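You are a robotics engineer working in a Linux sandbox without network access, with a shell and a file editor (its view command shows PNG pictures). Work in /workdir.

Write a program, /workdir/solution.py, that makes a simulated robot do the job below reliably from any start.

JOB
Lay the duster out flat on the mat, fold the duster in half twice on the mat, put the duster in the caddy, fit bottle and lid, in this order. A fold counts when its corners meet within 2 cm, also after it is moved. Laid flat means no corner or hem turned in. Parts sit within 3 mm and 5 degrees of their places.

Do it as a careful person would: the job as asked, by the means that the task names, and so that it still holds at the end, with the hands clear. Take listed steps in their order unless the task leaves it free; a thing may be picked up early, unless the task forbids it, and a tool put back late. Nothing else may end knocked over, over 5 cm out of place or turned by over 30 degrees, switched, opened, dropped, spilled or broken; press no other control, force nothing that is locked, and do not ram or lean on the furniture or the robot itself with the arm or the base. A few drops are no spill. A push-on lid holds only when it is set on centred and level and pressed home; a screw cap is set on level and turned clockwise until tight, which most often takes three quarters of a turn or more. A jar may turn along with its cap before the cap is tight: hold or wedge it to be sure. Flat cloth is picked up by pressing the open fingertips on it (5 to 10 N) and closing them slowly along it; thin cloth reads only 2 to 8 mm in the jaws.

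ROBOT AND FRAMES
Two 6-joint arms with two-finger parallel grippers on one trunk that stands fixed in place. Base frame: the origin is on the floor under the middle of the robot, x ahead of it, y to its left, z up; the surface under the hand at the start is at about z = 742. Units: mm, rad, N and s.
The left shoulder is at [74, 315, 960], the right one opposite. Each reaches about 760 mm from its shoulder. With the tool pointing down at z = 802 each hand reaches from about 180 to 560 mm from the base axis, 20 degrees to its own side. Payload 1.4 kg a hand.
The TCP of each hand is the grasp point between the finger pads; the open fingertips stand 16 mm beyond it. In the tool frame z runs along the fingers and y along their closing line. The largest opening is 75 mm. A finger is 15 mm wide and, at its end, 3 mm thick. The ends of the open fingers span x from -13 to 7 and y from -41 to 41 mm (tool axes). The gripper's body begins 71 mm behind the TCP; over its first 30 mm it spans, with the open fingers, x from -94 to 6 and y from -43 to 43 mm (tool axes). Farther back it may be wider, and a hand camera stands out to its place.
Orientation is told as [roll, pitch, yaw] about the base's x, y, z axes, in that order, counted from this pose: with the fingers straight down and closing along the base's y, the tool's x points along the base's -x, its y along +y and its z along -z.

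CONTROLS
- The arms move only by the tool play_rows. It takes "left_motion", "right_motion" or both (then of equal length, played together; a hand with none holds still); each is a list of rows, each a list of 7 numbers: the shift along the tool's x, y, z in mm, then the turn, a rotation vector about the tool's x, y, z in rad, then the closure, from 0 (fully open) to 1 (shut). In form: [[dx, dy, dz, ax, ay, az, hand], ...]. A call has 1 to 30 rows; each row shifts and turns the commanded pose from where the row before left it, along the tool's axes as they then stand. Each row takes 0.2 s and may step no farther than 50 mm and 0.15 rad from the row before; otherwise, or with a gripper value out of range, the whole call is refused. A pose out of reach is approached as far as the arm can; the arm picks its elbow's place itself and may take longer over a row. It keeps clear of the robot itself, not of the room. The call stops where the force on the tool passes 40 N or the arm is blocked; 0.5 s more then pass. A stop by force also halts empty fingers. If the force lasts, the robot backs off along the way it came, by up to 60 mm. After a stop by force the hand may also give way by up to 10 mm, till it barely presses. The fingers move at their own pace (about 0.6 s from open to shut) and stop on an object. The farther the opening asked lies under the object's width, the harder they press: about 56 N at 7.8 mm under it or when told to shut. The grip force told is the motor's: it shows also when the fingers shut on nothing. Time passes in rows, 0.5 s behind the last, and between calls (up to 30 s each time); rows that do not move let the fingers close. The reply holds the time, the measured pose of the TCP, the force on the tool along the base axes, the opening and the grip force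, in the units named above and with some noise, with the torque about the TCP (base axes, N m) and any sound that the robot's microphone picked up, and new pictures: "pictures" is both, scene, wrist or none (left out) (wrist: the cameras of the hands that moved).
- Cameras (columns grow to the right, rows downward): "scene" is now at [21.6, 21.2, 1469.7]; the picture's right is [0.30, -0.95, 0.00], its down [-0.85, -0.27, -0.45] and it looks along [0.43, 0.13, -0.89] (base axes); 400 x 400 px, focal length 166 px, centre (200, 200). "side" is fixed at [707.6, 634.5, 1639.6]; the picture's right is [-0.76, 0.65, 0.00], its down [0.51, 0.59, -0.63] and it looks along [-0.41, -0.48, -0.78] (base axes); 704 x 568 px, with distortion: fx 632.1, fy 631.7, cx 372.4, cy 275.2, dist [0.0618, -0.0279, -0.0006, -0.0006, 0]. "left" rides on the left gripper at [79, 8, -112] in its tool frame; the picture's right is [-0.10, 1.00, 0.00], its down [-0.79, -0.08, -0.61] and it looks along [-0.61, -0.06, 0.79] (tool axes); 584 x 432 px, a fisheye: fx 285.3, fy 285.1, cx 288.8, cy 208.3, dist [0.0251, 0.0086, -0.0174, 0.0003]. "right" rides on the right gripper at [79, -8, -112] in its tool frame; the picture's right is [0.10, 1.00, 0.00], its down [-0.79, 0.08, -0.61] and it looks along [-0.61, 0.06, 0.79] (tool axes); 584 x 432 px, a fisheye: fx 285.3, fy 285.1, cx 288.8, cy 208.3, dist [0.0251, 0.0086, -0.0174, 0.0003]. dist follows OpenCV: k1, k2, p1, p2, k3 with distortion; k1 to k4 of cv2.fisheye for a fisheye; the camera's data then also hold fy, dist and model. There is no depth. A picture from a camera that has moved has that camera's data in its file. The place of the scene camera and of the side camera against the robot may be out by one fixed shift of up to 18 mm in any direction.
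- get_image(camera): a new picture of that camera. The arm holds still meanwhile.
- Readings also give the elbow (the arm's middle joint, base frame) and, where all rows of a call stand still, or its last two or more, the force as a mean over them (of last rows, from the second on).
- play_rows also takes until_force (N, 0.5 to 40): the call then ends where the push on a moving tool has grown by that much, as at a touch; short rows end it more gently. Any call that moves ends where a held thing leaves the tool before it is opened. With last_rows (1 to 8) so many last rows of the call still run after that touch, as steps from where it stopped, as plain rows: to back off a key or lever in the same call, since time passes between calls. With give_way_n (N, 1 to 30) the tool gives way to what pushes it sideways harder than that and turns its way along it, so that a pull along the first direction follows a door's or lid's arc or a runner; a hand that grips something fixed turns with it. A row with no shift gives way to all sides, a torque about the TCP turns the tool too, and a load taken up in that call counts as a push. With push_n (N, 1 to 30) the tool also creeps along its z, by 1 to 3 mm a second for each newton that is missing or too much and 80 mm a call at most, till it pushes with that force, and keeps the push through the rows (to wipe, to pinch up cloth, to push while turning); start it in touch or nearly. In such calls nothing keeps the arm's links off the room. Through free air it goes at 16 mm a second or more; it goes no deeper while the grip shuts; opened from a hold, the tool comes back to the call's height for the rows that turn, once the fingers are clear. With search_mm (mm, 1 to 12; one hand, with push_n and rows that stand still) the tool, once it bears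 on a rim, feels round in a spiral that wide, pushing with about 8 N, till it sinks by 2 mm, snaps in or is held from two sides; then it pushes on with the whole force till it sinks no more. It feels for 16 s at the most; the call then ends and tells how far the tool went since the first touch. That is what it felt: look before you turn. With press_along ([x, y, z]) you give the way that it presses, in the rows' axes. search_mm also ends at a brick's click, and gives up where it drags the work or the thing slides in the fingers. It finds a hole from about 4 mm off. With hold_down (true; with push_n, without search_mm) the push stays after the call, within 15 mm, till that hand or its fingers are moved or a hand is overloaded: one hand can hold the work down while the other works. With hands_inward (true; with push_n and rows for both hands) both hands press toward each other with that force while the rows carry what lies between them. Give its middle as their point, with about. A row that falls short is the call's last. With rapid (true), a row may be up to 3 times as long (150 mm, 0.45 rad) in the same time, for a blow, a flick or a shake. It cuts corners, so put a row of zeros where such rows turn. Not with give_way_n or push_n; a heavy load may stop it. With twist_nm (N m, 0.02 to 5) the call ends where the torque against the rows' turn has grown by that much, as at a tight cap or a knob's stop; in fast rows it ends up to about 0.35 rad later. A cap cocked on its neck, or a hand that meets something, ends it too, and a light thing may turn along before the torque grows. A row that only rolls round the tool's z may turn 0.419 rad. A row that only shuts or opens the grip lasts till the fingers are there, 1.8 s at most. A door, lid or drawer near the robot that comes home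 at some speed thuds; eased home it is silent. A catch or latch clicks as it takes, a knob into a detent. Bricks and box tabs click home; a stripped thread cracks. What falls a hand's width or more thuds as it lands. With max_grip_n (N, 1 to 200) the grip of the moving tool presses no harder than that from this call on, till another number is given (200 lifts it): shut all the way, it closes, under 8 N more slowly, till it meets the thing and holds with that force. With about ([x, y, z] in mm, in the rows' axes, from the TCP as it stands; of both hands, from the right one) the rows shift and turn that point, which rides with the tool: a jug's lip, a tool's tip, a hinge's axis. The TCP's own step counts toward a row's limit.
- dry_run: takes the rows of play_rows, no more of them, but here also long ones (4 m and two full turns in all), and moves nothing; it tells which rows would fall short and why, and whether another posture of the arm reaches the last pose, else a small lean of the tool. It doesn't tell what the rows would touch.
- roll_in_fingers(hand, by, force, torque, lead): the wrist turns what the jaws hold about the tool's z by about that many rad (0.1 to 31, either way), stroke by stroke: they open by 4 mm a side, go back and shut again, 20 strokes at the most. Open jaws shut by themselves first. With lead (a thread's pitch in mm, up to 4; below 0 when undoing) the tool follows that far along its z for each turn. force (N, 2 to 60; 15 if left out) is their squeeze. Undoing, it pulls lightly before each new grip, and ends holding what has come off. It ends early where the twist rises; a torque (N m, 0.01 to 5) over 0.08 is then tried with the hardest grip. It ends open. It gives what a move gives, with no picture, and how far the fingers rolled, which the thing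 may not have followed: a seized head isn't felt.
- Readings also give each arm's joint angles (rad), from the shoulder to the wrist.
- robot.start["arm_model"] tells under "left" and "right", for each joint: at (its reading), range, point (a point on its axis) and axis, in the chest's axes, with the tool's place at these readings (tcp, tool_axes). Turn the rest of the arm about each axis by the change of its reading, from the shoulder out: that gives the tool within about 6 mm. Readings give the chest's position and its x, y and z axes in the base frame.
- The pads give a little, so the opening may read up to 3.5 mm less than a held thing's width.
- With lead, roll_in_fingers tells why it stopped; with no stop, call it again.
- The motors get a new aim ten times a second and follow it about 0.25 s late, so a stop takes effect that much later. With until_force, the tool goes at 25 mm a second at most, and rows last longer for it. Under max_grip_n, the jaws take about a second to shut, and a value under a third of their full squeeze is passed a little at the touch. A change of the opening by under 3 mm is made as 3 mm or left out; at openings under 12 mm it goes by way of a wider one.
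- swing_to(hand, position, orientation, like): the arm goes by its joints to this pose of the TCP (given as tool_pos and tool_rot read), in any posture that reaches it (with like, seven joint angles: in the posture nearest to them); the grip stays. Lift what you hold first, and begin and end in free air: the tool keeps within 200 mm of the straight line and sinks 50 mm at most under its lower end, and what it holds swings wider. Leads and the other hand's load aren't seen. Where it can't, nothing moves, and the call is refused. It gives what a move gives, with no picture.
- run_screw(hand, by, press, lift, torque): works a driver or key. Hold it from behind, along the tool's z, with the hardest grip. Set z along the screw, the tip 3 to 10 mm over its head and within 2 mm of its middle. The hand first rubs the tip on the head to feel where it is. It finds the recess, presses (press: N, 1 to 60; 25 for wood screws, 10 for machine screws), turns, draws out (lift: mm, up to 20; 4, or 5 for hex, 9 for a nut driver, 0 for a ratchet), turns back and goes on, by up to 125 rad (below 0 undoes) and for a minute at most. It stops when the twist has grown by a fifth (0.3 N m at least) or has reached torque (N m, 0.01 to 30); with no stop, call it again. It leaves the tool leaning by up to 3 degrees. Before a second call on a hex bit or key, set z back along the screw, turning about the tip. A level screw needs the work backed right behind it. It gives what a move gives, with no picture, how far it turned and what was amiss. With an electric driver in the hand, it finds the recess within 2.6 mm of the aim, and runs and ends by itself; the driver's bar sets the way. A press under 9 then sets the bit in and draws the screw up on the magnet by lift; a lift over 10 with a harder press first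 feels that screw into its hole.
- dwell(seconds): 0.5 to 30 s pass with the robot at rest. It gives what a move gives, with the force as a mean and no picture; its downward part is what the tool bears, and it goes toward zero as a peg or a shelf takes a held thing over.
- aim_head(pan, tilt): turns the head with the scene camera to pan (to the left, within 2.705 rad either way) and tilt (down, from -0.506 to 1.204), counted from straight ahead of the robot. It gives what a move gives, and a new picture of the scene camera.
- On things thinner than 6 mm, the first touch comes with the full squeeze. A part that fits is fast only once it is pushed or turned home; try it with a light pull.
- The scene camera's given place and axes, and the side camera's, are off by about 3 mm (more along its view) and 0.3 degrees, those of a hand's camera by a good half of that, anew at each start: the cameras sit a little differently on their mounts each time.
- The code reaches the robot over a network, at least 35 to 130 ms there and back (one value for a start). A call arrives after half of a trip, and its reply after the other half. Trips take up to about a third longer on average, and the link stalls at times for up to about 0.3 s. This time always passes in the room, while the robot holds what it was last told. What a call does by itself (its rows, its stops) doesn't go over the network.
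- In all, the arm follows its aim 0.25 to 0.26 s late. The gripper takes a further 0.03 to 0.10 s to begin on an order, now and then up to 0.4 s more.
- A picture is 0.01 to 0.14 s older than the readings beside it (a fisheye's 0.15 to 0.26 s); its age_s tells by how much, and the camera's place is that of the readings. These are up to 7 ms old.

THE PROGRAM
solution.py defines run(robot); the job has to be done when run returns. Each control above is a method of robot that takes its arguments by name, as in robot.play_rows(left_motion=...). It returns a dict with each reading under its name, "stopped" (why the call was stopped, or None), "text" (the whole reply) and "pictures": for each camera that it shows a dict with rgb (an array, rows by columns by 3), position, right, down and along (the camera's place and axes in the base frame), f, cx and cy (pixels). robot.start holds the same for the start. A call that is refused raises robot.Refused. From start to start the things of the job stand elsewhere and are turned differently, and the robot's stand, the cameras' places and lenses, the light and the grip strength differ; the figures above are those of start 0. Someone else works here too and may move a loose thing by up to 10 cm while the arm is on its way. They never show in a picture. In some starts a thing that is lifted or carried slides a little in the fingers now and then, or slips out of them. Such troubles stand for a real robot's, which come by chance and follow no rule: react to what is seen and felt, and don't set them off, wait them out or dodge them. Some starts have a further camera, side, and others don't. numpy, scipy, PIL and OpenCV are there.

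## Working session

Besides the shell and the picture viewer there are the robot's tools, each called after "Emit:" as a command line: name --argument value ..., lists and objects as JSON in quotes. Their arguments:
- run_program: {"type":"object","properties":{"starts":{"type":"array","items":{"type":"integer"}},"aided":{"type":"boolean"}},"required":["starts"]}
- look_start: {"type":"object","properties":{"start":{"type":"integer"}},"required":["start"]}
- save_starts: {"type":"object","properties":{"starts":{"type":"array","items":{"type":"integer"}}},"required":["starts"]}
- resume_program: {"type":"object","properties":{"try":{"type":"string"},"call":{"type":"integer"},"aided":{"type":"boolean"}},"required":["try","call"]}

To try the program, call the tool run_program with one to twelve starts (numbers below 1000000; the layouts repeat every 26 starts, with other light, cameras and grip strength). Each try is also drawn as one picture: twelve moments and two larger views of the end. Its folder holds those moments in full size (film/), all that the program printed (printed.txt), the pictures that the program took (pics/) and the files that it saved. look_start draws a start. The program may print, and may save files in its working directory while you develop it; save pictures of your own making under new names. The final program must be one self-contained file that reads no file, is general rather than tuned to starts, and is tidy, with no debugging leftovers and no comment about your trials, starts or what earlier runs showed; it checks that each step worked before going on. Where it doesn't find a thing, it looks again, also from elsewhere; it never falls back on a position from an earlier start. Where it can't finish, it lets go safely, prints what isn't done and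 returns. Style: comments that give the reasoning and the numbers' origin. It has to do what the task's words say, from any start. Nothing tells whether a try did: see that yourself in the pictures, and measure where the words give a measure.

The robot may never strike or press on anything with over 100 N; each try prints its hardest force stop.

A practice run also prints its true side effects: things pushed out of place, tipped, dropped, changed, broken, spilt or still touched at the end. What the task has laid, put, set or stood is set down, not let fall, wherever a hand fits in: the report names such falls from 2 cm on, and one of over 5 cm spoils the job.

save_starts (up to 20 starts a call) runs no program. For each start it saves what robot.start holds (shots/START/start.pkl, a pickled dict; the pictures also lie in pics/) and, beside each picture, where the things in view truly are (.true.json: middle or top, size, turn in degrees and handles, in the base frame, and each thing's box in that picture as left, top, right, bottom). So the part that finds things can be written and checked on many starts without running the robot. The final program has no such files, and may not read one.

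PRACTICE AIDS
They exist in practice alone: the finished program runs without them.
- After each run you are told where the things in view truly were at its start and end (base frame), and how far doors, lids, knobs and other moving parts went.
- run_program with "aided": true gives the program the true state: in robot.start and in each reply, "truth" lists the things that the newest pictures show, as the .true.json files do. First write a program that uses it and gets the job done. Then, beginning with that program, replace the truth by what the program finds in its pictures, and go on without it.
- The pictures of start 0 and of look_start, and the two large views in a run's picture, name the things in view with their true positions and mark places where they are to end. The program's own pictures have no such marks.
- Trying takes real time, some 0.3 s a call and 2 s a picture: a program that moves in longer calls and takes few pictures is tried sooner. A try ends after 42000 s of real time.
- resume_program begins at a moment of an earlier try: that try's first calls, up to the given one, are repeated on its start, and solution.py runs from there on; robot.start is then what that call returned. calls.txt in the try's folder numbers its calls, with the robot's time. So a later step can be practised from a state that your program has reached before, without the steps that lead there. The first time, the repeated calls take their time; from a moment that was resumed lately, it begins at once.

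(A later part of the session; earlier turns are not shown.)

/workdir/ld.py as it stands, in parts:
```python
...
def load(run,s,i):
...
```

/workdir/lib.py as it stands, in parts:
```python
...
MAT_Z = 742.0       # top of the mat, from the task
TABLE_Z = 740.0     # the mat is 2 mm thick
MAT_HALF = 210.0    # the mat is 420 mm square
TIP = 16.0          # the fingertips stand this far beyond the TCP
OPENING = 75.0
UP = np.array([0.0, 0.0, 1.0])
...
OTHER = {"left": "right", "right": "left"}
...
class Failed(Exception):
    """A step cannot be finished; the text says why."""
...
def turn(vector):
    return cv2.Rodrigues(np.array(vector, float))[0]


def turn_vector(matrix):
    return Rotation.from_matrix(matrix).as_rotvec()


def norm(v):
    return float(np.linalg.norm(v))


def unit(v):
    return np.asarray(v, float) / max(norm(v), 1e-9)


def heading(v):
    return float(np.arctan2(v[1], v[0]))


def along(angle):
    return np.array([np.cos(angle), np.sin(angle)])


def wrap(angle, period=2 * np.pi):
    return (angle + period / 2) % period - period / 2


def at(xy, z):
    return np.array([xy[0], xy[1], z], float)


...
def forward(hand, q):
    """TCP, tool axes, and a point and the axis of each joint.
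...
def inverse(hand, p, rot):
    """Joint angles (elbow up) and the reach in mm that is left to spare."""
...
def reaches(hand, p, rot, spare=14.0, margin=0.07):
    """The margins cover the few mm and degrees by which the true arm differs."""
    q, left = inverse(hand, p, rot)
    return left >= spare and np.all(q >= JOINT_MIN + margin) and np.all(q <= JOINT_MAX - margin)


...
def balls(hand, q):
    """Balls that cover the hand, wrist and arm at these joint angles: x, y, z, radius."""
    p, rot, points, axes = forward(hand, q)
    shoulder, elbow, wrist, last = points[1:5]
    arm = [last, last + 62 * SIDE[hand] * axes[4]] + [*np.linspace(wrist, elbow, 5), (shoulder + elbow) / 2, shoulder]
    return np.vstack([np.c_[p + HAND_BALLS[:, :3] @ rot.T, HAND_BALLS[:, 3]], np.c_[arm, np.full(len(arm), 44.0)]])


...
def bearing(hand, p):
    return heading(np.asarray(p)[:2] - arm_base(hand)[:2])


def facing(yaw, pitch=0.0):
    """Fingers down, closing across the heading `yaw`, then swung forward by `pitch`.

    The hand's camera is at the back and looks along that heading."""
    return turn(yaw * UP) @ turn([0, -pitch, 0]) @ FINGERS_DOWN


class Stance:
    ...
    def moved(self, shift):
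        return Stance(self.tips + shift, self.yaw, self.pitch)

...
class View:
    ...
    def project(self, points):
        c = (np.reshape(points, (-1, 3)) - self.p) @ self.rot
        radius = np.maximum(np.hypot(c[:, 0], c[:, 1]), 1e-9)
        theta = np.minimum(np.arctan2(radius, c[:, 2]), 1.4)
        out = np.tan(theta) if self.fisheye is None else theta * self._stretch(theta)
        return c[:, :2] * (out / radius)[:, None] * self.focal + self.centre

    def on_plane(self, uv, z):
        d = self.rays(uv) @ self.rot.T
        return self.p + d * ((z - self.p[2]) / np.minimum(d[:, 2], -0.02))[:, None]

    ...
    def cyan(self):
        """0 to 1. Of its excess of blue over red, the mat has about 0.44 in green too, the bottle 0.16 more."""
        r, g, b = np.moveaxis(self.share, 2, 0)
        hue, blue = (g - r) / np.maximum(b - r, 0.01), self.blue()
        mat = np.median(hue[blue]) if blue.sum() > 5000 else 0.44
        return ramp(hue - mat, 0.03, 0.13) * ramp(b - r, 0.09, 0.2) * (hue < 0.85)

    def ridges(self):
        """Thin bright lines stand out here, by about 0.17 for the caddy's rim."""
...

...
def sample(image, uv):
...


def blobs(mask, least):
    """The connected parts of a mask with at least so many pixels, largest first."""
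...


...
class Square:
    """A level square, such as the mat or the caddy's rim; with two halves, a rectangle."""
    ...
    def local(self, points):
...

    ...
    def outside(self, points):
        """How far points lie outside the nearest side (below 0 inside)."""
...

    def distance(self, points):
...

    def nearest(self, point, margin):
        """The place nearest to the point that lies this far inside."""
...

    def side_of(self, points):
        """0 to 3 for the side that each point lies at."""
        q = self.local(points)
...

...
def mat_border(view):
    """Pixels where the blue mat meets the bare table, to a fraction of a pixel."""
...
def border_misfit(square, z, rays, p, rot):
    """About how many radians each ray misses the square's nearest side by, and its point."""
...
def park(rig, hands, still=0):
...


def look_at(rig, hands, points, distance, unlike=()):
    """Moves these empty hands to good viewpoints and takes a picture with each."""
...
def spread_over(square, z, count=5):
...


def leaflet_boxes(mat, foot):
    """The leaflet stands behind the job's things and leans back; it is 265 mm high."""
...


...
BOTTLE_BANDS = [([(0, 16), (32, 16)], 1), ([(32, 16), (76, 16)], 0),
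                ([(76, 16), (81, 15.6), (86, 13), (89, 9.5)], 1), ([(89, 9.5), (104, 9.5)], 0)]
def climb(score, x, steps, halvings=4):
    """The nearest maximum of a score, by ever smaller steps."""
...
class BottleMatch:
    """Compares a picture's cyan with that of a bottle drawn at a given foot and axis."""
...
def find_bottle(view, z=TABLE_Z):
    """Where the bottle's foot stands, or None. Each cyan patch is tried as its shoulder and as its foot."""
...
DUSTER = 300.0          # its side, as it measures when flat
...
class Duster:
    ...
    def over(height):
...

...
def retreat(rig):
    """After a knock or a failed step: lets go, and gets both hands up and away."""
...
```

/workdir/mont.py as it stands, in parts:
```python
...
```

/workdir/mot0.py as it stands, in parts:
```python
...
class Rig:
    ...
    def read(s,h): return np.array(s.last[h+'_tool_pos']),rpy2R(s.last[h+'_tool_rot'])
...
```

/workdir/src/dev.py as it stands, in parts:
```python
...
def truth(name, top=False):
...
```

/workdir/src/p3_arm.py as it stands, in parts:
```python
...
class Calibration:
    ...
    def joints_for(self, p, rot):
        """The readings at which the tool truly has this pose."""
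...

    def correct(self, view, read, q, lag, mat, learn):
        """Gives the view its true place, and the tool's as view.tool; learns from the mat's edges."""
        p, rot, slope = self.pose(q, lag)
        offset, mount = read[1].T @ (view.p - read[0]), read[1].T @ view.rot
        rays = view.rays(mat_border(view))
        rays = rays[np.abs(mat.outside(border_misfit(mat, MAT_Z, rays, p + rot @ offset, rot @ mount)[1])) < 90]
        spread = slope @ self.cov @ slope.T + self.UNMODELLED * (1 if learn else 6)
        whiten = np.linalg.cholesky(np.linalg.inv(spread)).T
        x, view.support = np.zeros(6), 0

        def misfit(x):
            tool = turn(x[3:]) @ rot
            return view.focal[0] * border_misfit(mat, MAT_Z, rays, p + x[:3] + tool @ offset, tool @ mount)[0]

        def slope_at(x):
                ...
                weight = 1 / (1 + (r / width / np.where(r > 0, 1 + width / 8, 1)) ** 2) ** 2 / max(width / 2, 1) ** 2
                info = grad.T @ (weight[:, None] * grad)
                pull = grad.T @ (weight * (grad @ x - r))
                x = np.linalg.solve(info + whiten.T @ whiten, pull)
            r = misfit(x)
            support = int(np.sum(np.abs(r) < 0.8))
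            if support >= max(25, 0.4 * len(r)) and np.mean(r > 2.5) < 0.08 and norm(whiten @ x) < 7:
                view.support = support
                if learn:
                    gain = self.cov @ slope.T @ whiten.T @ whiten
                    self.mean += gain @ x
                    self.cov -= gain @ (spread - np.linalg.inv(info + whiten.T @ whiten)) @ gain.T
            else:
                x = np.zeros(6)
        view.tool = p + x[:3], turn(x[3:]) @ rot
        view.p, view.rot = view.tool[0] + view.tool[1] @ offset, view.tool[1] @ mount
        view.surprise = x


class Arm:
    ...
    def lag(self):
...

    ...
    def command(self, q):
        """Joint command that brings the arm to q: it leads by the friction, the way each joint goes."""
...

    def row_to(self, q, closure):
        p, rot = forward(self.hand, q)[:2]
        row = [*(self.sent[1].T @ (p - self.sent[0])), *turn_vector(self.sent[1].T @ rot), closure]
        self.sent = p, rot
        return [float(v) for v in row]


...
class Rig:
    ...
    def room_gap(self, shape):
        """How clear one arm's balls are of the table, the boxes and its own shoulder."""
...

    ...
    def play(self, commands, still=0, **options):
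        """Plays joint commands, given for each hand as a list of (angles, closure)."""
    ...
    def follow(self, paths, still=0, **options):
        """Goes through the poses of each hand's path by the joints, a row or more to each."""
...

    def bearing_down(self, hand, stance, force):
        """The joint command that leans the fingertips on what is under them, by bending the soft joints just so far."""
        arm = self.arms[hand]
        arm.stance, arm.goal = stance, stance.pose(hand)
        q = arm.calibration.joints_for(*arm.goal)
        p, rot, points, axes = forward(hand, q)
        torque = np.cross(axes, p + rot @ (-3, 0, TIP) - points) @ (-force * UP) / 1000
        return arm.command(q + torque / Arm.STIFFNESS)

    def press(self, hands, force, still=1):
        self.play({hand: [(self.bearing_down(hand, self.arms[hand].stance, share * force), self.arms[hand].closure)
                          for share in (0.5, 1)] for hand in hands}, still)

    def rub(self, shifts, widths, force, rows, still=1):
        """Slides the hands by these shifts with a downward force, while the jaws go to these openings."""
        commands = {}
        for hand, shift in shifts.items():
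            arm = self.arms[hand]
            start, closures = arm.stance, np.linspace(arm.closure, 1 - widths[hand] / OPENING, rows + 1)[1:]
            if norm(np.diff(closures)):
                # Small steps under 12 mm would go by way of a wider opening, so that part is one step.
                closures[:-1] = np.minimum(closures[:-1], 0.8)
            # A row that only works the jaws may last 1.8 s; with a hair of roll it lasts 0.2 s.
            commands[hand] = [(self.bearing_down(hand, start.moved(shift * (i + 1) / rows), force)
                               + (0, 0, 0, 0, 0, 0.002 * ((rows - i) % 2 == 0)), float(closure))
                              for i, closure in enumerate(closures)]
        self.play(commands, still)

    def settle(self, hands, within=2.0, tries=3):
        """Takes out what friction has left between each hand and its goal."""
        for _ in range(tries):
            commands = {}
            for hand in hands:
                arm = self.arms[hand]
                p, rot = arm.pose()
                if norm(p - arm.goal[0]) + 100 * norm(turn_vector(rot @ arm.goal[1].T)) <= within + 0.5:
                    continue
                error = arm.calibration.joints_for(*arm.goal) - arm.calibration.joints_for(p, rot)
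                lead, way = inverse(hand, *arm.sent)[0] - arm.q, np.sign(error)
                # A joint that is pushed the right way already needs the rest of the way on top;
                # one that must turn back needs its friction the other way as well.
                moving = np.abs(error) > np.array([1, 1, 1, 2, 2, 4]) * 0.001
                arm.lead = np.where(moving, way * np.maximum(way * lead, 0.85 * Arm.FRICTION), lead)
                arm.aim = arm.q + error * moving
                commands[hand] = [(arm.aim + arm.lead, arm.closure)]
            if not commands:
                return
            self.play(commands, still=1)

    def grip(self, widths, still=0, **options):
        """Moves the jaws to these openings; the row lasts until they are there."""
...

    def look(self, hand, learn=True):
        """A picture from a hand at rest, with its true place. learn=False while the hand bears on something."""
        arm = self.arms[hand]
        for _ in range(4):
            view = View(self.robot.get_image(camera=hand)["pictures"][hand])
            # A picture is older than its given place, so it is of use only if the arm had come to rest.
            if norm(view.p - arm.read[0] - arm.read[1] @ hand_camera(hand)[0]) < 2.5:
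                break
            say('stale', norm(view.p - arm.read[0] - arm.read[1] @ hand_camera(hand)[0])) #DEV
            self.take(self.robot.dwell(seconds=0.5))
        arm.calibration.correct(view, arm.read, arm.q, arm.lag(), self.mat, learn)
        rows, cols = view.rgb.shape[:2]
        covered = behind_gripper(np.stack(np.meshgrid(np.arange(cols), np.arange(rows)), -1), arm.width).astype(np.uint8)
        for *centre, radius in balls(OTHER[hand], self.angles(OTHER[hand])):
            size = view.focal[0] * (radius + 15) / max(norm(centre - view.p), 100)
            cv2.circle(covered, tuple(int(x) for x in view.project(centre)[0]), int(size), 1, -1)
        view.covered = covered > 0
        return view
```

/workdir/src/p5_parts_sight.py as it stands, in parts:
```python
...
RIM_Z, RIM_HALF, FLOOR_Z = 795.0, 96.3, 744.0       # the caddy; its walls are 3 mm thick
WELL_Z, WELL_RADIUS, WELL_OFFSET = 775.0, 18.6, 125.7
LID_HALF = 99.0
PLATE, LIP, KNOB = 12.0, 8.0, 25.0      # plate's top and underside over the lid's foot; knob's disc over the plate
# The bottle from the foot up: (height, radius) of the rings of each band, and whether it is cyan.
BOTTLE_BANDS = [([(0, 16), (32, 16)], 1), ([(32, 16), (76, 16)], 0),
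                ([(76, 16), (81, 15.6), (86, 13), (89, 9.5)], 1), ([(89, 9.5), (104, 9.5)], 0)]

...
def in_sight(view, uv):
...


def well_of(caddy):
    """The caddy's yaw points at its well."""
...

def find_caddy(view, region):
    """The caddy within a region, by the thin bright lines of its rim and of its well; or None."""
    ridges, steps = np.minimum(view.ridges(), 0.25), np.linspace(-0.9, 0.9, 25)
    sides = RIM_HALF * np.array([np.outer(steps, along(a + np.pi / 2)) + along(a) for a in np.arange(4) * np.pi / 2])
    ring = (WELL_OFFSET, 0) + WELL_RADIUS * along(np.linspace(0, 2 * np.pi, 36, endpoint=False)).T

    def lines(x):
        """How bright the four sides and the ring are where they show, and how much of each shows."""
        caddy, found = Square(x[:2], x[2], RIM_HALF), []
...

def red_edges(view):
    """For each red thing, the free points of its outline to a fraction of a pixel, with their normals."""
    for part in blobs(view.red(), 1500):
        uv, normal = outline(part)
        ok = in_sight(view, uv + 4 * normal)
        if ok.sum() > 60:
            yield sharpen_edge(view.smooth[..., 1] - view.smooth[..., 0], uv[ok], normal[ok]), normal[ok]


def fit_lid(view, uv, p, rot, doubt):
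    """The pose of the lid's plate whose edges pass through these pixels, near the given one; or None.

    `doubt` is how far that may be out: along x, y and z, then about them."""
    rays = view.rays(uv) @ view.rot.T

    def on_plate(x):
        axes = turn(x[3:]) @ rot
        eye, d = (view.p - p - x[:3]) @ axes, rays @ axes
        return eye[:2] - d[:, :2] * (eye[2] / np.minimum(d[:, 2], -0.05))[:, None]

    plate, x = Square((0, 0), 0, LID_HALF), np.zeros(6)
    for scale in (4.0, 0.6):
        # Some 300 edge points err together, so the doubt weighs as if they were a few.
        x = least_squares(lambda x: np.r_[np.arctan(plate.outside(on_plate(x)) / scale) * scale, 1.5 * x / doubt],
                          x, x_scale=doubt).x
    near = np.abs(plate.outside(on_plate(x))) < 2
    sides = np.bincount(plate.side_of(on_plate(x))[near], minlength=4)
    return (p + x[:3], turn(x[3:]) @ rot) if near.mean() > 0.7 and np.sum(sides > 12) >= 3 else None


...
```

```bash
cd /workdir; cat > t21.py <<'E'
from ld import *
import lib
data=[]
for s in range(12):
  for i in list(range(6,15))+[15,16,17,18,19,20]:
    v=load('009',s,i)
    if not hasattr(v,'support') or v.support<100: continue
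    b=find_bottle(v)
    if b is None: continue
    t=at(np.array(v.truth['polish bottle']['centre'])+v.off,740)
    if norm(t-v.p)<450 and norm(t-b)<8: data.append((BottleMatch(v,v.cyan(),t+52*UP),t,v))
print(len(data))
def setb(x):
    h1,h2,h3,r,rc,hs=x
    lib.BOTTLE_BANDS[:]=[([(0,r),(h1,r)],1),([(h1,r),(h2,r)],0),([(h2,r),(hs,r-.3),((hs+h3)/2+1,(r+rc)/2+1),(h3,rc)],1),([(h3,rc),(104,rc)],0)]
def sc(x):
    setb(x); return np.mean([m(t+(.7,.3,0)) for m,t,v in data])
x,b=climb(sc,[32,76,89,16,9.5,81],[2,2,2,.6,.6,2],3); print(x,b); setb(x)
E=np.array([climb(lambda xy:m(at(xy,740)),t[:2],(2,2))[0]-t[:2] for m,t,v in data]); D=np.array([unit((t-v.p)[:2])*norm((t-v.p)[:2])/(v.p[2]-790) for m,t,v in data])
print(E.mean(0),E.std(0),np.sum((E-E.mean(0))*D)/np.sum(D*D))
E
python3 t21.py
```

```text
31
[32.5 77.  91.  15.4  9.5 77. ] 0.7153861493833603
[0.88709677 0.25      ] [1.50381063 1.01996205] 1.0435672552792754
```

```bash
cd /workdir; python3 - <<'E'
def sub(f,a,b):
    s=open(f).read(); assert s.count(a)==1,(f,a,s.count(a)); open(f,'w').write(s.replace(a,b))
a='src/p3_arm.py'
s=open(a).read()
i,j=s.index('    def bearing_down'),s.index('    def settle(')
s=s[:i]+'''    def press(self, hands, force, still=1):
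        """Leans the fingertips on what is under them."""
        self.play({hand: [(self.arms[hand].pushing(self.arms[hand].goal, -share * force * UP), self.arms[hand].closure)
                          for share in (0.5, 1)] for hand in hands}, still)

    def rub(self, shifts, widths, force, rows, still=1):
        """Slides the hands by these shifts with a downward force, while the jaws go to these openings."""
        commands = {}
        for hand, shift in shifts.items():
            arm = self.arms[hand]
            closures = np.linspace(arm.closure, 1 - widths[hand] / OPENING, rows + 1)[1:]
            # Small steps under 12 mm would go by way of a wider opening, so that part is one step.
            closures[:-1] = np.minimum(closures[:-1], 0.8)
            # A row that only works the jaws may last 1.8 s; with a hair of roll it lasts 0.2 s.
            commands[hand] = [(arm.pushing(arm.stance.moved(shift * (i + 1) / rows).pose(hand), -force * UP)
                               + (0, 0, 0, 0, 0, 0.002 * ((rows - i) % 2 == 0)), float(closure))
                              for i, closure in enumerate(closures)]
            arm.stance = arm.stance.moved(shift)
        self.play(commands, still)

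'''+s[j:]
open(a,'w').write(s)
sub(a,'''    def row_to(self, q, closure):''','''    def pushing(self, pose, force, point=(-3, 0, TIP)):
        """Joint command for a pose in which a point of the tool bears on something: it bends the soft joints just so far."""
        self.goal, q = pose, self.calibration.joints_for(*pose)
        p, rot, points, axes = forward(self.hand, q)
        return self.command(q + np.cross(axes, p + rot @ point - points) @ force / 1000 / self.STIFFNESS)

    def row_to(self, q, closure):''')
sub(a,'''    def correct(self, view, read, q, lag, mat, learn):
        """Gives the view its true place, and the tool's as view.tool; learns from the mat's edges."""''','''    def correct(self, view, read, q, lag, mat):
        """Gives the view its true place, and the tool's as view.tool; learns from the mat's edges, if given."""''')
sub(a,'''        rays = view.rays(mat_border(view))
        rays = rays[np.abs(mat.outside(border_misfit(mat, MAT_Z, rays, p + rot @ offset, rot @ mount)[1])) < 90]
        spread = slope @ self.cov @ slope.T + self.UNMODELLED * (1 if learn else 6)''','''        rays = []
        if mat is not None:
            rays = view.rays(mat_border(view))
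            rays = rays[np.abs(mat.outside(border_misfit(mat, MAT_Z, rays, p + rot @ offset, rot @ mount)[1])) < 90]
        spread = slope @ self.cov @ slope.T + self.UNMODELLED''')
sub(a,'''                if learn:
                    gain = self.cov @ slope.T @ whiten.T @ whiten
                    self.mean += gain @ x
                    self.cov -= gain @ (spread - np.linalg.inv(info + whiten.T @ whiten)) @ gain.T''','''                gain = self.cov @ slope.T @ whiten.T @ whiten
                self.mean += gain @ x
                self.cov -= gain @ (spread - np.linalg.inv(info + whiten.T @ whiten)) @ gain.T''')
sub(a,'''learn=False while the hand bears on something."""''','''learn=False leaves the calibration alone."""''')
sub(a,'''arm.lag(), self.mat, learn)''','''arm.lag(), self.mat if learn else None)''')

p='src/p5_parts_sight.py'
sub(p,'''BOTTLE_BANDS = [([(0, 16), (32, 16)], 1), ([(32, 16), (76, 16)], 0),
                ([(76, 16), (81, 15.6), (86, 13), (89, 9.5)], 1), ([(89, 9.5), (104, 9.5)], 0)]''','''BOTTLE_BANDS = [([(0, 15.6), (33, 15.6)], 1), ([(33, 15.6), (77, 15.6)], 0),
                ([(77, 15.6), (84, 14), (91, 9.5)], 1), ([(91, 9.5), (104, 9.5)], 0)]''')
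s=open(p).read()
i,j=s.index('def find_caddy'),s.index('def red_edges')
s=s[:i]+'''class CaddyMatch:
    """Compares a picture's thin bright lines with the rims of a caddy and its well at a given x, y and yaw."""

    SIDES = [RIM_HALF * (np.outer(np.linspace(-0.9, 0.9, 25), along(a + np.pi / 2)) + along(a))
             for a in np.arange(4) * np.pi / 2]
    RING = (WELL_OFFSET, 0) + WELL_RADIUS * along(np.linspace(0, 2 * np.pi, 36, endpoint=False)).T

    def __init__(self, view):
        self.view, self.ridges = view, np.minimum(view.ridges(), 0.25)

    def lines(self, x):
        """How bright the four sides and the ring are where they show, and how much of each shows."""
        found = []
        for line, z in [*((side, RIM_Z) for side in self.SIDES), (self.RING, WELL_Z)]:
            uv = self.view.project(np.c_[Square(x[:2], x[2], 0).place(line), np.full(len(line), z)])
            seen = in_sight(self.view, uv)
            found.append((np.sum(sample(self.ridges, uv) * seen) / (seen.sum() + 1), seen.mean()))
        return np.array(found).T

    def __call__(self, x):
        bright, seen = self.lines(x)
        return bright @ seen


def find_caddy(view, region):
    """The caddy within a region, or None."""
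    match, reach = CaddyMatch(view), region.half.max() + 130
    cells = np.arange(-reach, reach, 2.0)
    grid = np.stack(np.meshgrid(region.centre[0] + cells, region.centre[1] + cells, [RIM_Z], indexing="ij"), -1)[:, :, 0]
    uv = view.project(grid).reshape(len(cells), len(cells), 2)
    level = cv2.GaussianBlur(np.maximum(sample(match.ridges, uv), 0) * in_sight(view, uv), (0, 0), 1.0)
    guesses = []
    for yaw in np.arange(0, np.pi / 2, 0.04):
        frame = np.zeros((141, 141), np.float32)
        corners = Square((70, 70), yaw, RIM_HALF / 2).corners()
        cv2.polylines(frame, [np.round(corners[:, ::-1] * 16).astype(np.int32)], True, 1.0, shift=4)
        fit = cv2.filter2D(level, -1, frame / frame.sum(), borderType=cv2.BORDER_CONSTANT)
        guesses.append((fit.max(), *grid.reshape(-1, 3)[fit.argmax(), :2], yaw))
    for _, *guess in sorted(guesses, reverse=True)[:3]:
        x = climb(match, guess, (1.5, 1.5, 0.015), 2)[0]
        x = max((x + (0, 0, k * np.pi / 2) for k in range(4)), key=match)
        x = climb(match, x, (0.6, 0.6, 0.006))[0]
        bright, seen = match.lines(x)
        if np.sum(seen[:4] > 0.4) >= 3 and seen[4] > 0.4 and bright[seen > 0.4].min() > 0.05:
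            return Square(x[:2], wrap(x[2]), RIM_HALF)
    return None


'''+s[j:]
i=s.index('def fit_lid')
s=s[:i]+'''def fit_lid(view, uv, foot, rot, doubt):
    """The pose of a lid whose plate's edges pass through these pixels, near the given pose; or None.

    `doubt` is how far that may be out: along x, y and z, then about them."""
    rays = view.rays(uv) @ view.rot.T

    def on_plate(x):
        axes = turn(x[3:]) @ rot
        eye, d = (view.p - foot - x[:3]) @ axes - PLATE * UP, rays @ axes
        return eye[:2] - d[:, :2] * (eye[2] / np.minimum(d[:, 2], -0.05))[:, None]

    plate, x = Square((0, 0), 0, LID_HALF), np.zeros(6)
    for scale in (4.0, 0.6):
        # Some 300 edge points err together, so the doubt weighs as if they were a few.
        x = least_squares(lambda x: np.r_[np.arctan(plate.outside(on_plate(x)) / scale) * scale, 1.5 * x / doubt],
                          x, x_scale=doubt).x
    near = np.abs(plate.outside(on_plate(x))) < 2
    sides = np.bincount(plate.side_of(on_plate(x))[near], minlength=4)
    return (foot + x[:3], turn(x[3:]) @ rot) if near.mean() > 0.7 and np.sum(sides > 12) >= 3 else None


def find_lid(view, z, doubt=(20, 20, 2, 0.01, 0.01, 0.3)):
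    """The pose of the lid's foot if that lies about level at this height, or None."""
    for uv, normal in red_edges(view):
        points = view.on_plane(uv, z + PLATE)[:, :2]
        way = view.on_plane(uv + np.c_[-normal[:, 1], normal[:, 0]], z + PLATE)[:, :2] - points
        frame = Square((0, 0), np.angle(np.sum(np.exp(4j * np.arctan2(way[:, 1], way[:, 0])))) / 4, 0)
        low, high = np.percentile(frame.local(points), [2, 98], axis=0)
        # Where a side is hidden, only the opposite one tells the middle.
        for x in (low[0] + LID_HALF, high[0] - LID_HALF):
            for y in (low[1] + LID_HALF, high[1] - LID_HALF):
                lid = fit_lid(view, uv, at(frame.place((x, y)), z), turn(frame.yaw * UP), np.array(doubt))
                if lid is not None:
                    return lid
    return None


def bottle_bands(view, foot, axis):
    """The outline of each band of a bottle in the picture, from back to front, and whether it is cyan."""
    across = unit(np.cross(axis, (0.3, 0.2, 0.9)))
    circle = along(np.linspace(0, 2 * np.pi, 24, endpoint=False)).T @ [across, np.cross(axis, across)]
    for rings, cyan in BOTTLE_BANDS[::1 if (view.p - foot) @ axis > 52 else -1]:
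        uv = view.project([foot + height * axis + radius * circle for height, radius in rings])
        yield cv2.convexHull(uv.astype(np.float32))[:, 0], cyan


class BottleMatch:
    """Compares a picture's cyan with that of a bottle drawn at a given foot and axis."""

    FINE = 3    # drawing cells to a pixel

    def __init__(self, view, cyan, around):
        middle, size = view.project(around)[0], int(view.focal[0] * 75 / norm(around - view.p))
        self.view, self.corner = view, np.round(middle) - size
        cells = np.arange(2 * size * self.FINE) / self.FINE
        uv = np.stack(np.meshgrid(self.corner[0] + cells, self.corner[1] + cells), -1)
        self.seen = in_sight(view, uv).astype(np.float32)
        self.cyan = (sample(cyan, uv) * self.seen).astype(np.float32)

    def __call__(self, foot, axis=UP):
        """0 to 1: the overlap of the two as a share of their union."""
        drawn = np.zeros_like(self.cyan)
        for hull, cyan in bottle_bands(self.view, foot, axis):
            cv2.fillConvexPoly(drawn, np.round((hull - self.corner) * self.FINE * 16).astype(np.int32), float(cyan), shift=4)
        drawn *= self.seen
        return float(np.minimum(drawn, self.cyan).sum() / (np.maximum(drawn, self.cyan).sum() + 100))


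def find_bottle(view, z):
    """The pose of the bottle's foot if it stands at this height, or None.

    Each cyan patch is tried as its shoulder and as its foot."""
    cyan, best = view.cyan(), (0.5, None)
    for part in blobs((cyan > 0.5) & ~view.covered, 25)[:8]:
        for height in (82, 16):
            foot = at(view.on_plane(np.argwhere(part).mean(0)[::-1], z + height)[0], z)
            if norm(foot - view.p) < 800:
                match = BottleMatch(view, cyan, foot + 52 * UP)
                xy, value = climb(lambda xy: match(at(xy, z)), foot[:2], (4, 4))
                best = max(best, (value, (at(xy, z), np.eye(3))), key=lambda b: b[0])
    return best[1]
'''
open(p,'w').write(s)
E
cat > src/p8_parts_work.py <<'E'


# ----------------------------------------------------------------------------
# Handling the bottle and the lid. A part's pose is that of the middle of its foot.
# ----------------------------------------------------------------------------

class Hold:
    """How a part sits in the jaws, from its pose and the tool's at one moment."""

    def __init__(self, tool, part):
        self.offset, self.axes = tool[1].T @ (part[0] - tool[0]), tool[1].T @ part[1]

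    def part(self, tool):
        return tool[0] + tool[1] @ self.offset, tool[1] @ self.axes

    def tool(self, p, rot):
        return p - rot @ self.axes.T @ self.offset, rot @ self.axes.T


class Bottle:
    name = "bottle"
    grip_height, width, squeeze = 68.0, 32.0, 25.0     # by its body; gently, as it may be thin plastic
    radius, step = 16.0, 0.15                          # round, so any turn will do
    rim, tilt, shy, dip, press = WELL_Z, 0.2, 3.0, 1.0, 8.0
    find = staticmethod(find_bottle)

    @staticmethod
    def boxes(p, rot):
        return {"bottle": (Square(p, 0, 20), p[2] + 106)}

    @staticmethod
    def seat(caddy):
        return at(well_of(caddy), FLOOR_Z), turn(caddy.yaw * UP)

    @staticmethod
    def leads(caddy, seat):
        """The side of the foot that goes in first: toward the caddy, which leans the hand back."""
        return [-caddy.axes[0]]

    @staticmethod
    def measure(view, hold, caddy):
        """The hold and the caddy as a picture from over the well shows them."""
        p, rot = hold.part(view.tool)
        side = view.tool[1][:, 1]
        ahead, match = np.cross(side, UP), BottleMatch(view, view.cyan(), p + 40 * rot[:, 2])

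        def pose(x):
            """It may have slid in the jaws, or swung about the line that they close along."""
            swing = turn(x[3] * side)
            return view.tool[0] + swing @ (p - view.tool[0]) + x[0] * ahead + x[1] * side + x[2] * UP, swing @ rot

        x, value = climb(lambda x: match(pose(x)[0], pose(x)[1][:, 2]) - 0.002 * norm(x * (0, 0, 1, 60)),
                         np.zeros(4), (1.5, 1.5, 1.5, 0.02))
        say('in hand', x * (1, 1, 1, 57), value) #DEV
        if value < 0.45:
            return hold, caddy
        hidden = view.covered.astype(np.uint8)
        for hull, _ in bottle_bands(view, pose(x)[0], pose(x)[1][:, 2]):
            cv2.fillConvexPoly(hidden, np.round(hull).astype(np.int32), 1)
        view.covered = cv2.dilate(hidden, np.ones((9, 9))) > 0
        lines = CaddyMatch(view)
        first = max((np.r_[caddy.centre + (a, b), caddy.yaw] for a in range(-5, 6) for b in range(-5, 6)), key=lines)
        place = climb(lambda xy: lines(np.r_[xy, caddy.yaw]), first[:2], (0.5, 0.5), 3)[0]
        say('well', place - caddy.centre, lines.lines(np.r_[place, caddy.yaw]) * 100) #DEV
        return Hold(view.tool, pose(x)), Square(place, caddy.yaw, RIM_HALF)

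    @staticmethod
    def is_home(view, seat):
        """The well hides its foot, so its shoulder tells: at the right height, and over the well."""
        cyan = view.cyan()
        match = BottleMatch(view, cyan, seat[0] + 60 * UP)
        value = climb(lambda xy: match(seat[0] + at(xy, 0)) - 0.02 * norm(xy), (0, 0), (1.5, 1.5), 2)[1]
        say('home', value, match(seat[0] + 30 * UP)) #DEV
        return value > 0.3 and value > match(seat[0] + (WELL_Z - FLOOR_Z) * UP)


class Lid:
    name = "lid"
    grip_height, width, squeeze = PLATE + KNOB, 33.0, 200.0     # by the disc of its knob
    radius, step = 140.0, np.pi / 2
    rim, tilt, shy, dip, press = RIM_Z, 0.055, 5.0, -1.0, 18.0
    find = staticmethod(find_lid)

    @staticmethod
    def boxes(p, rot):
        return {"lid": (Square(p, heading(rot[:, 0]), LID_HALF), p[2] + PLATE + 2), "knob": (Square(p, 0, 17), p[2] + 42)}

    @staticmethod
    def seat(caddy):
        return at(caddy.centre, RIM_Z - LIP), turn(caddy.yaw * UP)

    @staticmethod
    def leads(caddy, seat):
        """The corner that goes in first is at the well's side, so the lid comes down clear of the bottle."""
        return [unit(caddy.axes[0] + side * caddy.axes[1]) for side in (1, -1)]

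    @staticmethod
    def measure(view, hold, caddy):
        """The hold as a picture shows it; the lid hides the caddy."""
        for uv, _ in red_edges(view):
            lid = fit_lid(view, uv, *hold.part(view.tool), np.array([4, 4, 3, 0.05, 0.05, 0.05]))
            if lid is not None:
                say('in hand', lid[0] - hold.part(view.tool)[0], 57 * turn_vector(lid[1] @ hold.part(view.tool)[1].T)) #DEV
                return Hold(view.tool, lid), caddy
        return hold, caddy

    @staticmethod
    def is_home(view, seat):
        """A lip that rests on the rim lifts the lid by 8 mm, or tilts it by 2.4 degrees."""
        lid = find_lid(view, seat[0][2], doubt=(20, 20, 6, 0.04, 0.04, 0.3))
        say('home', *((lid[0] - seat[0], 57 * lid[1][:2, 2]) if lid else ())) #DEV
        return lid is not None and norm(lid[0][:2] - seat[0][:2]) < 8 and lid[0][2] < seat[0][2] + 4 and norm(lid[1][:2, 2]) < 0.022


def search(rig, name, finder, places):
    """Looks at one place after another, each with the nearer hand, until the finder finds the thing."""
    views = []
    for place in places:
        hand = "left" if place.centre[1] > 0 else "right"
        park(rig, [OTHER[hand]])
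        try:
            views += look_at(rig, [hand], spread_over(place, 770), 220 + 1.2 * place.half.max(), unlike=views[-2:])
        except Knocked:
            raise
        except Failed:
            continue
        found = finder(views[-1], place)
        if found is not None:
            return found
    raise Failed("the %s was not found" % name)


def table_places(rig, side):
    """Regions that cover the table within reach, those on one side of the mat first."""
    beside = [(-10, 370), (150, 330), (60, 500), (-80, 300)]
    places = [(x, side * y) for x, y in beside] + [(0, 100), (0, -100)] + [(x, -side * y) for x, y in beside]
    return [Square(rig.mat.place(place), rig.mat.yaw, 160) for place in places]


def locate_caddy(rig, near=None):
    caddy = search(rig, "caddy", find_caddy, ([Square(near, 0, 130)] if near is not None else []) + table_places(rig, -1))
    rig.room["caddy"] = Square(caddy.centre, caddy.yaw, RIM_HALF + 3), RIM_Z + 2
    rig.room["well"] = Square(well_of(caddy), caddy.yaw, 21), WELL_Z + 2
    return caddy


def locate(rig, part):
    """The part's pose: first where it was last seen, then anywhere on the table."""
    last = rig.room.get(part.name)
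    places = [Square(last[0].centre, 0, part.radius + 50)] * 2 if last else []
    p, rot = search(rig, part.name, lambda view, _: part.find(view, TABLE_Z + 1), places + table_places(rig, 1))
    p[2] = MAT_Z if rig.mat.outside(p) < 0 else TABLE_Z
    rig.room.update(part.boxes(p, rot))
    return p, rot


def take_stock(rig):
    """Finds the things round the mat, so that hands and duster keep off them. Returns the caddy."""
    lid, bottle, caddy = locate(rig, Lid), locate(rig, Bottle), locate_caddy(rig)
    del rig.room["things"]
    mat = rig.mat
    rig.room.update(leaflet_boxes(mat, max(MAT_HALF, mat.local(bottle[0])[0] + 16)))
    # The lid may lie partly on the mat, and the duster could sweep the bottle over.
    left = min(MAT_HALF, mat.local(rig.room["lid"][0].corners())[:, 1].min() - 8, mat.local(bottle[0])[1] - 45)
    left = max(left, DUSTER / 2)
    rig.floor = Square(mat.place((0, (left - MAT_HALF) / 2)), mat.yaw, (MAT_HALF, (left + MAT_HALF) / 2))
    return caddy


def backed(pose, distance):
    return pose[0] - distance * pose[1][:, 2], pose[1]


class Transfer:
    """One hand's way of taking a part from one pose to another."""

    def __init__(self, rig, hand, part, source, target):
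        self.rig, self.hand, self.part, self.source = rig, hand, part, source
        self.own = {name: rig.room.pop(name) for name in part.boxes(*source) if name in rig.room}
        self.height = self.clear_height(source[0], target[0])
        self.grasp, self.target = self.plan(target)
        rig.room.update(self.own)
        self.hold = None

    def clear_height(self, a, b):
        """It is carried low, but over whatever stands in its way."""
        way = np.linspace(a, b, 40)
        tops = [top for name, (box, top) in self.rig.room.items()
                if "leaflet" not in name and box.distance(way).min() < self.part.radius + 15]
        return max([MAT_Z] + tops) + 18 + 0.06 * self.part.radius

    def plan(self, target):
        """The least forward swing of the hand that reaches both ends; the swing can't change on the way."""
        hand, (p, rot) = self.hand, self.source

        def workable(pose, rise):
            return all(reaches(hand, *other, spare=22) for other in (pose, (pose[0] + rise * UP, pose[1]), backed(pose, 80))) \
                and self.rig.room_gap(balls(hand, inverse(hand, *pose)[0])) > 0

        def turns(point, pitch, rise, first, step):
            yaws = sorted(wrap(first + np.arange(0, 2 * np.pi - 0.01, step) - bearing(hand, point)), key=abs)
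            poses = [(point + self.part.grip_height * UP, facing(bearing(hand, point) + yaw, pitch))
                     for yaw in yaws if abs(yaw) < 0.9]
            return (pose for pose in poses if workable(pose, rise))

        for pitch in np.arange(0, 1.3, 0.05):
            for grasp in turns(p, pitch, self.height - p[2], bearing(hand, p), 0.15):
                hold = Hold(grasp, self.source)
                first = heading(hold.tool(*target)[1][:, 1]) - np.pi / 2
                end = next(turns(target[0], pitch, max(self.height, self.part.rim + 35) - target[0][2], first, self.part.step), None)
                if end is not None:
                    return grasp, hold.part(end)
        return None, None

    def carry(self, *legs, still=0):
        """Each leg is the part's place and axes, the mm to a row, and maybe a force that it bears with."""
        arm = self.rig.arms[self.hand]
        (p, rot), commands = self.hold.part(arm.goal), []
        for to_p, to_rot, step, *force in legs:
            spin = turn_vector(to_rot @ rot.T)
            count = int(np.ceil(max(norm(to_p - p) / step, norm(spin) / min(0.1, step / 100), 1)))
            for share in np.arange(1, count + 1) / count:
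                pose = self.hold.tool(p + share * (to_p - p), turn(share * spin) @ rot)
                commands.append((arm.pushing(pose, sum(force, np.zeros(3)), self.hold.offset), arm.closure))
            p, rot = to_p, to_rot
        self.rig.play({self.hand: commands}, still)
        if arm.width < self.part.width - 12:
            self.hold = None
            raise Failed("the %s slipped out of the jaws" % self.part.name)

    def pick(self):
        """Someone may have moved the part while the arm was on its way, so the hand looks again from close by."""
        rig, hand, part, arm = self.rig, self.hand, self.part, self.rig.arms[self.hand]
        park(rig, [OTHER[hand]])
        arm.closure = 0.0
        rig.swing({hand: backed(self.grasp, 80)}, still=3)
        seen = part.find(rig.look(hand), self.source[0][2])
        if seen is None or norm(seen[0] - self.source[0]) > 15:
            raise Failed("the %s is no longer where it was" % part.name)
        shift = at(seen[0] - self.source[0], 0)
        spin = turn(wrap(heading(seen[1][:, 0]) - heading(self.source[1][:, 0]), part.step) * UP)
        grasp, self.source = (self.grasp[0] + shift, self.grasp[1]), (self.source[0] + shift, spin @ self.source[1])
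        rig.follow({hand: [backed(grasp, distance) for distance in (60, 40, 22, 10, 0)]}, still=1)
        rig.settle([hand], within=1.0, tries=2)
        rig.grip({hand: part.width + 10})
        rig.grip({hand: 0}, still=1, max_grip_n=part.squeeze)
        say('picked', part.name, hand, shift, arm.width, 'pitch', float(np.arccos(-grasp[1][2, 2]))) #DEV
        if abs(arm.width - part.width) > 10:
            self.release()
            raise Failed("the jaws missed the %s" % part.name)
        self.hold = Hold(arm.pose(), self.source)
        for name in self.own:
            del rig.room[name]

    def bring(self, p, rot, low):
        """Up, across, and down to this height over a place."""
        here, axes = self.hold.part(self.rig.arms[self.hand].goal)
        height = max(self.clear_height(here, p), here[2], low)
        self.carry((at(here, height), axes, 18), (at(p, height), rot, 35), (at(p, low), rot, 18), still=2)

    def release(self):
        rig, hand = self.rig, self.hand
        rig.grip({hand: self.part.width + 8}, still=1, max_grip_n=200)
        self.hold = None
        rig.grip({hand: self.part.width + 28})
        rig.follow({hand: [backed(rig.arms[hand].goal, distance) for distance in (10, 25, 50, 80)]}, still=2)

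    def set_down(self, p, rot):
        self.bring(p, rot, p[2] + 15)
        self.hold = self.part.measure(self.rig.look(self.hand, learn=False), self.hold, None)[0] if 0 else self.hold
        self.rig.settle([self.hand], tries=1)
        self.carry((p + 4 * UP, rot, 6), (p, rot, 3, -2 * UP), still=1)
        self.release()
        self.rig.room.update(self.part.boxes(p, rot))

    def fit(self, caddy):
        """Fits the part, and tells whether it sank to its place.

        The arm is good to 2 mm and the gap is about 1 mm. So the part goes in tilted and a
        little short of its place, is pushed against the wall that its low side meets, and is then righted."""
        rig, hand, part, arm = self.rig, self.hand, self.part, self.rig.arms[self.hand]
        rot = self.target[1]
        for attempt in range(4):
            self.bring(part.seat(caddy)[0], rot, part.rim + (35 if part is Bottle else 65))
            self.hold, caddy = part.measure(rig.look(hand, learn=False), self.hold, caddy)
            p = part.seat(caddy)[0]
            leads = part.leads(caddy, p)
            lead = at(leads[attempt % len(leads)], 0)
            tilted, mouth = turn(part.tilt * np.cross(UP, lead)) @ rot, at(p, part.rim)
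            push = 2.0 * lead - 2.0 * UP
            shy = part.shy
            if (DEV['var'] + attempt) % 3 == 0: tilted, push, shy = rot, -2.0 * UP, 0 #DEV
            self.carry((mouth - shy * lead + 14 * UP, tilted, 15), still=1)
            rig.settle([hand], within=0.5)
            say('over', self.hold.part(arm.pose())[0] - mouth + shy * lead, 'shy', shy) #DEV
            self.carry((mouth - shy * lead - part.dip * UP, tilted, 4), (mouth - part.dip * UP, tilted, 2), (mouth - part.dip * UP, tilted, 2, push),
                       (mouth - 2 * UP, rot, 2, push), (mouth - 6 * UP, rot, 2, push), still=2)
            depth = part.rim - self.hold.part(arm.pose())[0][2]
            say('eased', self.hold.part(arm.pose())[0] - mouth, arm.force) #DEV
            if depth > 4.5 or part is Lid:
                self.carry((p, rot, 6), (p, rot, 6, -part.press / 2 * UP), (p, rot, 6, -part.press * UP), still=2)
                depth = part.rim - self.hold.part(arm.pose())[0][2]
                say('pressed', self.hold.part(arm.pose())[0] - p, arm.force, arm.width) #DEV
                self.carry((p, rot, 6), still=1)
                dev_part(rig, hand, part) #DEV
                if part.rim - depth < p[2] + 3.5:
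                    self.release()
                    rig.room.update(part.boxes(p, rot))
                    return part.is_home(rig.look(hand), (p, rot))
            else: #DEV
                dev_part(rig, hand, part) #DEV
        self.set_down(*self.source)
        return False


def handover(rig, part, pose, seat):
    """The left hand's way of bringing the part to a place on the mat from which the right one can fit it."""
    floor, margin = rig.floor, min(part.radius, LID_HALF) + 15
    places = [floor.nearest((x, y), margin) for x in range(300, 601, 50) for y in range(-100, 151, 50)]
    others = [box for name, (box, _) in rig.room.items() if name not in part.boxes(*pose)]
    for place in sorted(places, key=lambda p: norm(p - (380, 0))):
        if min(box.distance(place) for box in others) > part.radius + 10:
            transfer = Transfer(rig, "left", part, pose, (at(place, MAT_Z), seat[1]))
            if transfer.grasp is not None and Transfer(rig, "right", part, transfer.target, seat).grasp is not None:
                return transfer
    raise Failed("the %s is out of reach" % part.name)


def fit_part(rig, part, caddy):
    """Only the left hand reaches the part and only the right one the caddy, so it goes by way of the mat."""
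    for _ in range(7):
        transfer = None
        try:
            pose = locate(rig, part)
            transfer = Transfer(rig, "right", part, pose, part.seat(caddy))
            if transfer.grasp is None or pose[0][1] > rig.floor.corners()[:, 1].max():
                transfer = handover(rig, part, pose, part.seat(caddy))
                transfer.pick()
                transfer.set_down(*transfer.target)
                continue
            caddy = locate_caddy(rig, caddy.centre)
            transfer = Transfer(rig, "right", part, pose, part.seat(caddy))
            transfer.pick()
            if transfer.fit(caddy):
                return caddy
        except Failed as failure:
            print("while fitting the %s: %s" % (part.name, failure))
            say('FAILED', failure) #DEV
            if transfer is not None and transfer.hold is not None:
                transfer.set_down(*transfer.source)
            retreat(rig)
    raise Failed("the %s is not fitted" % part.name)
E
```

```text
(no output)
```

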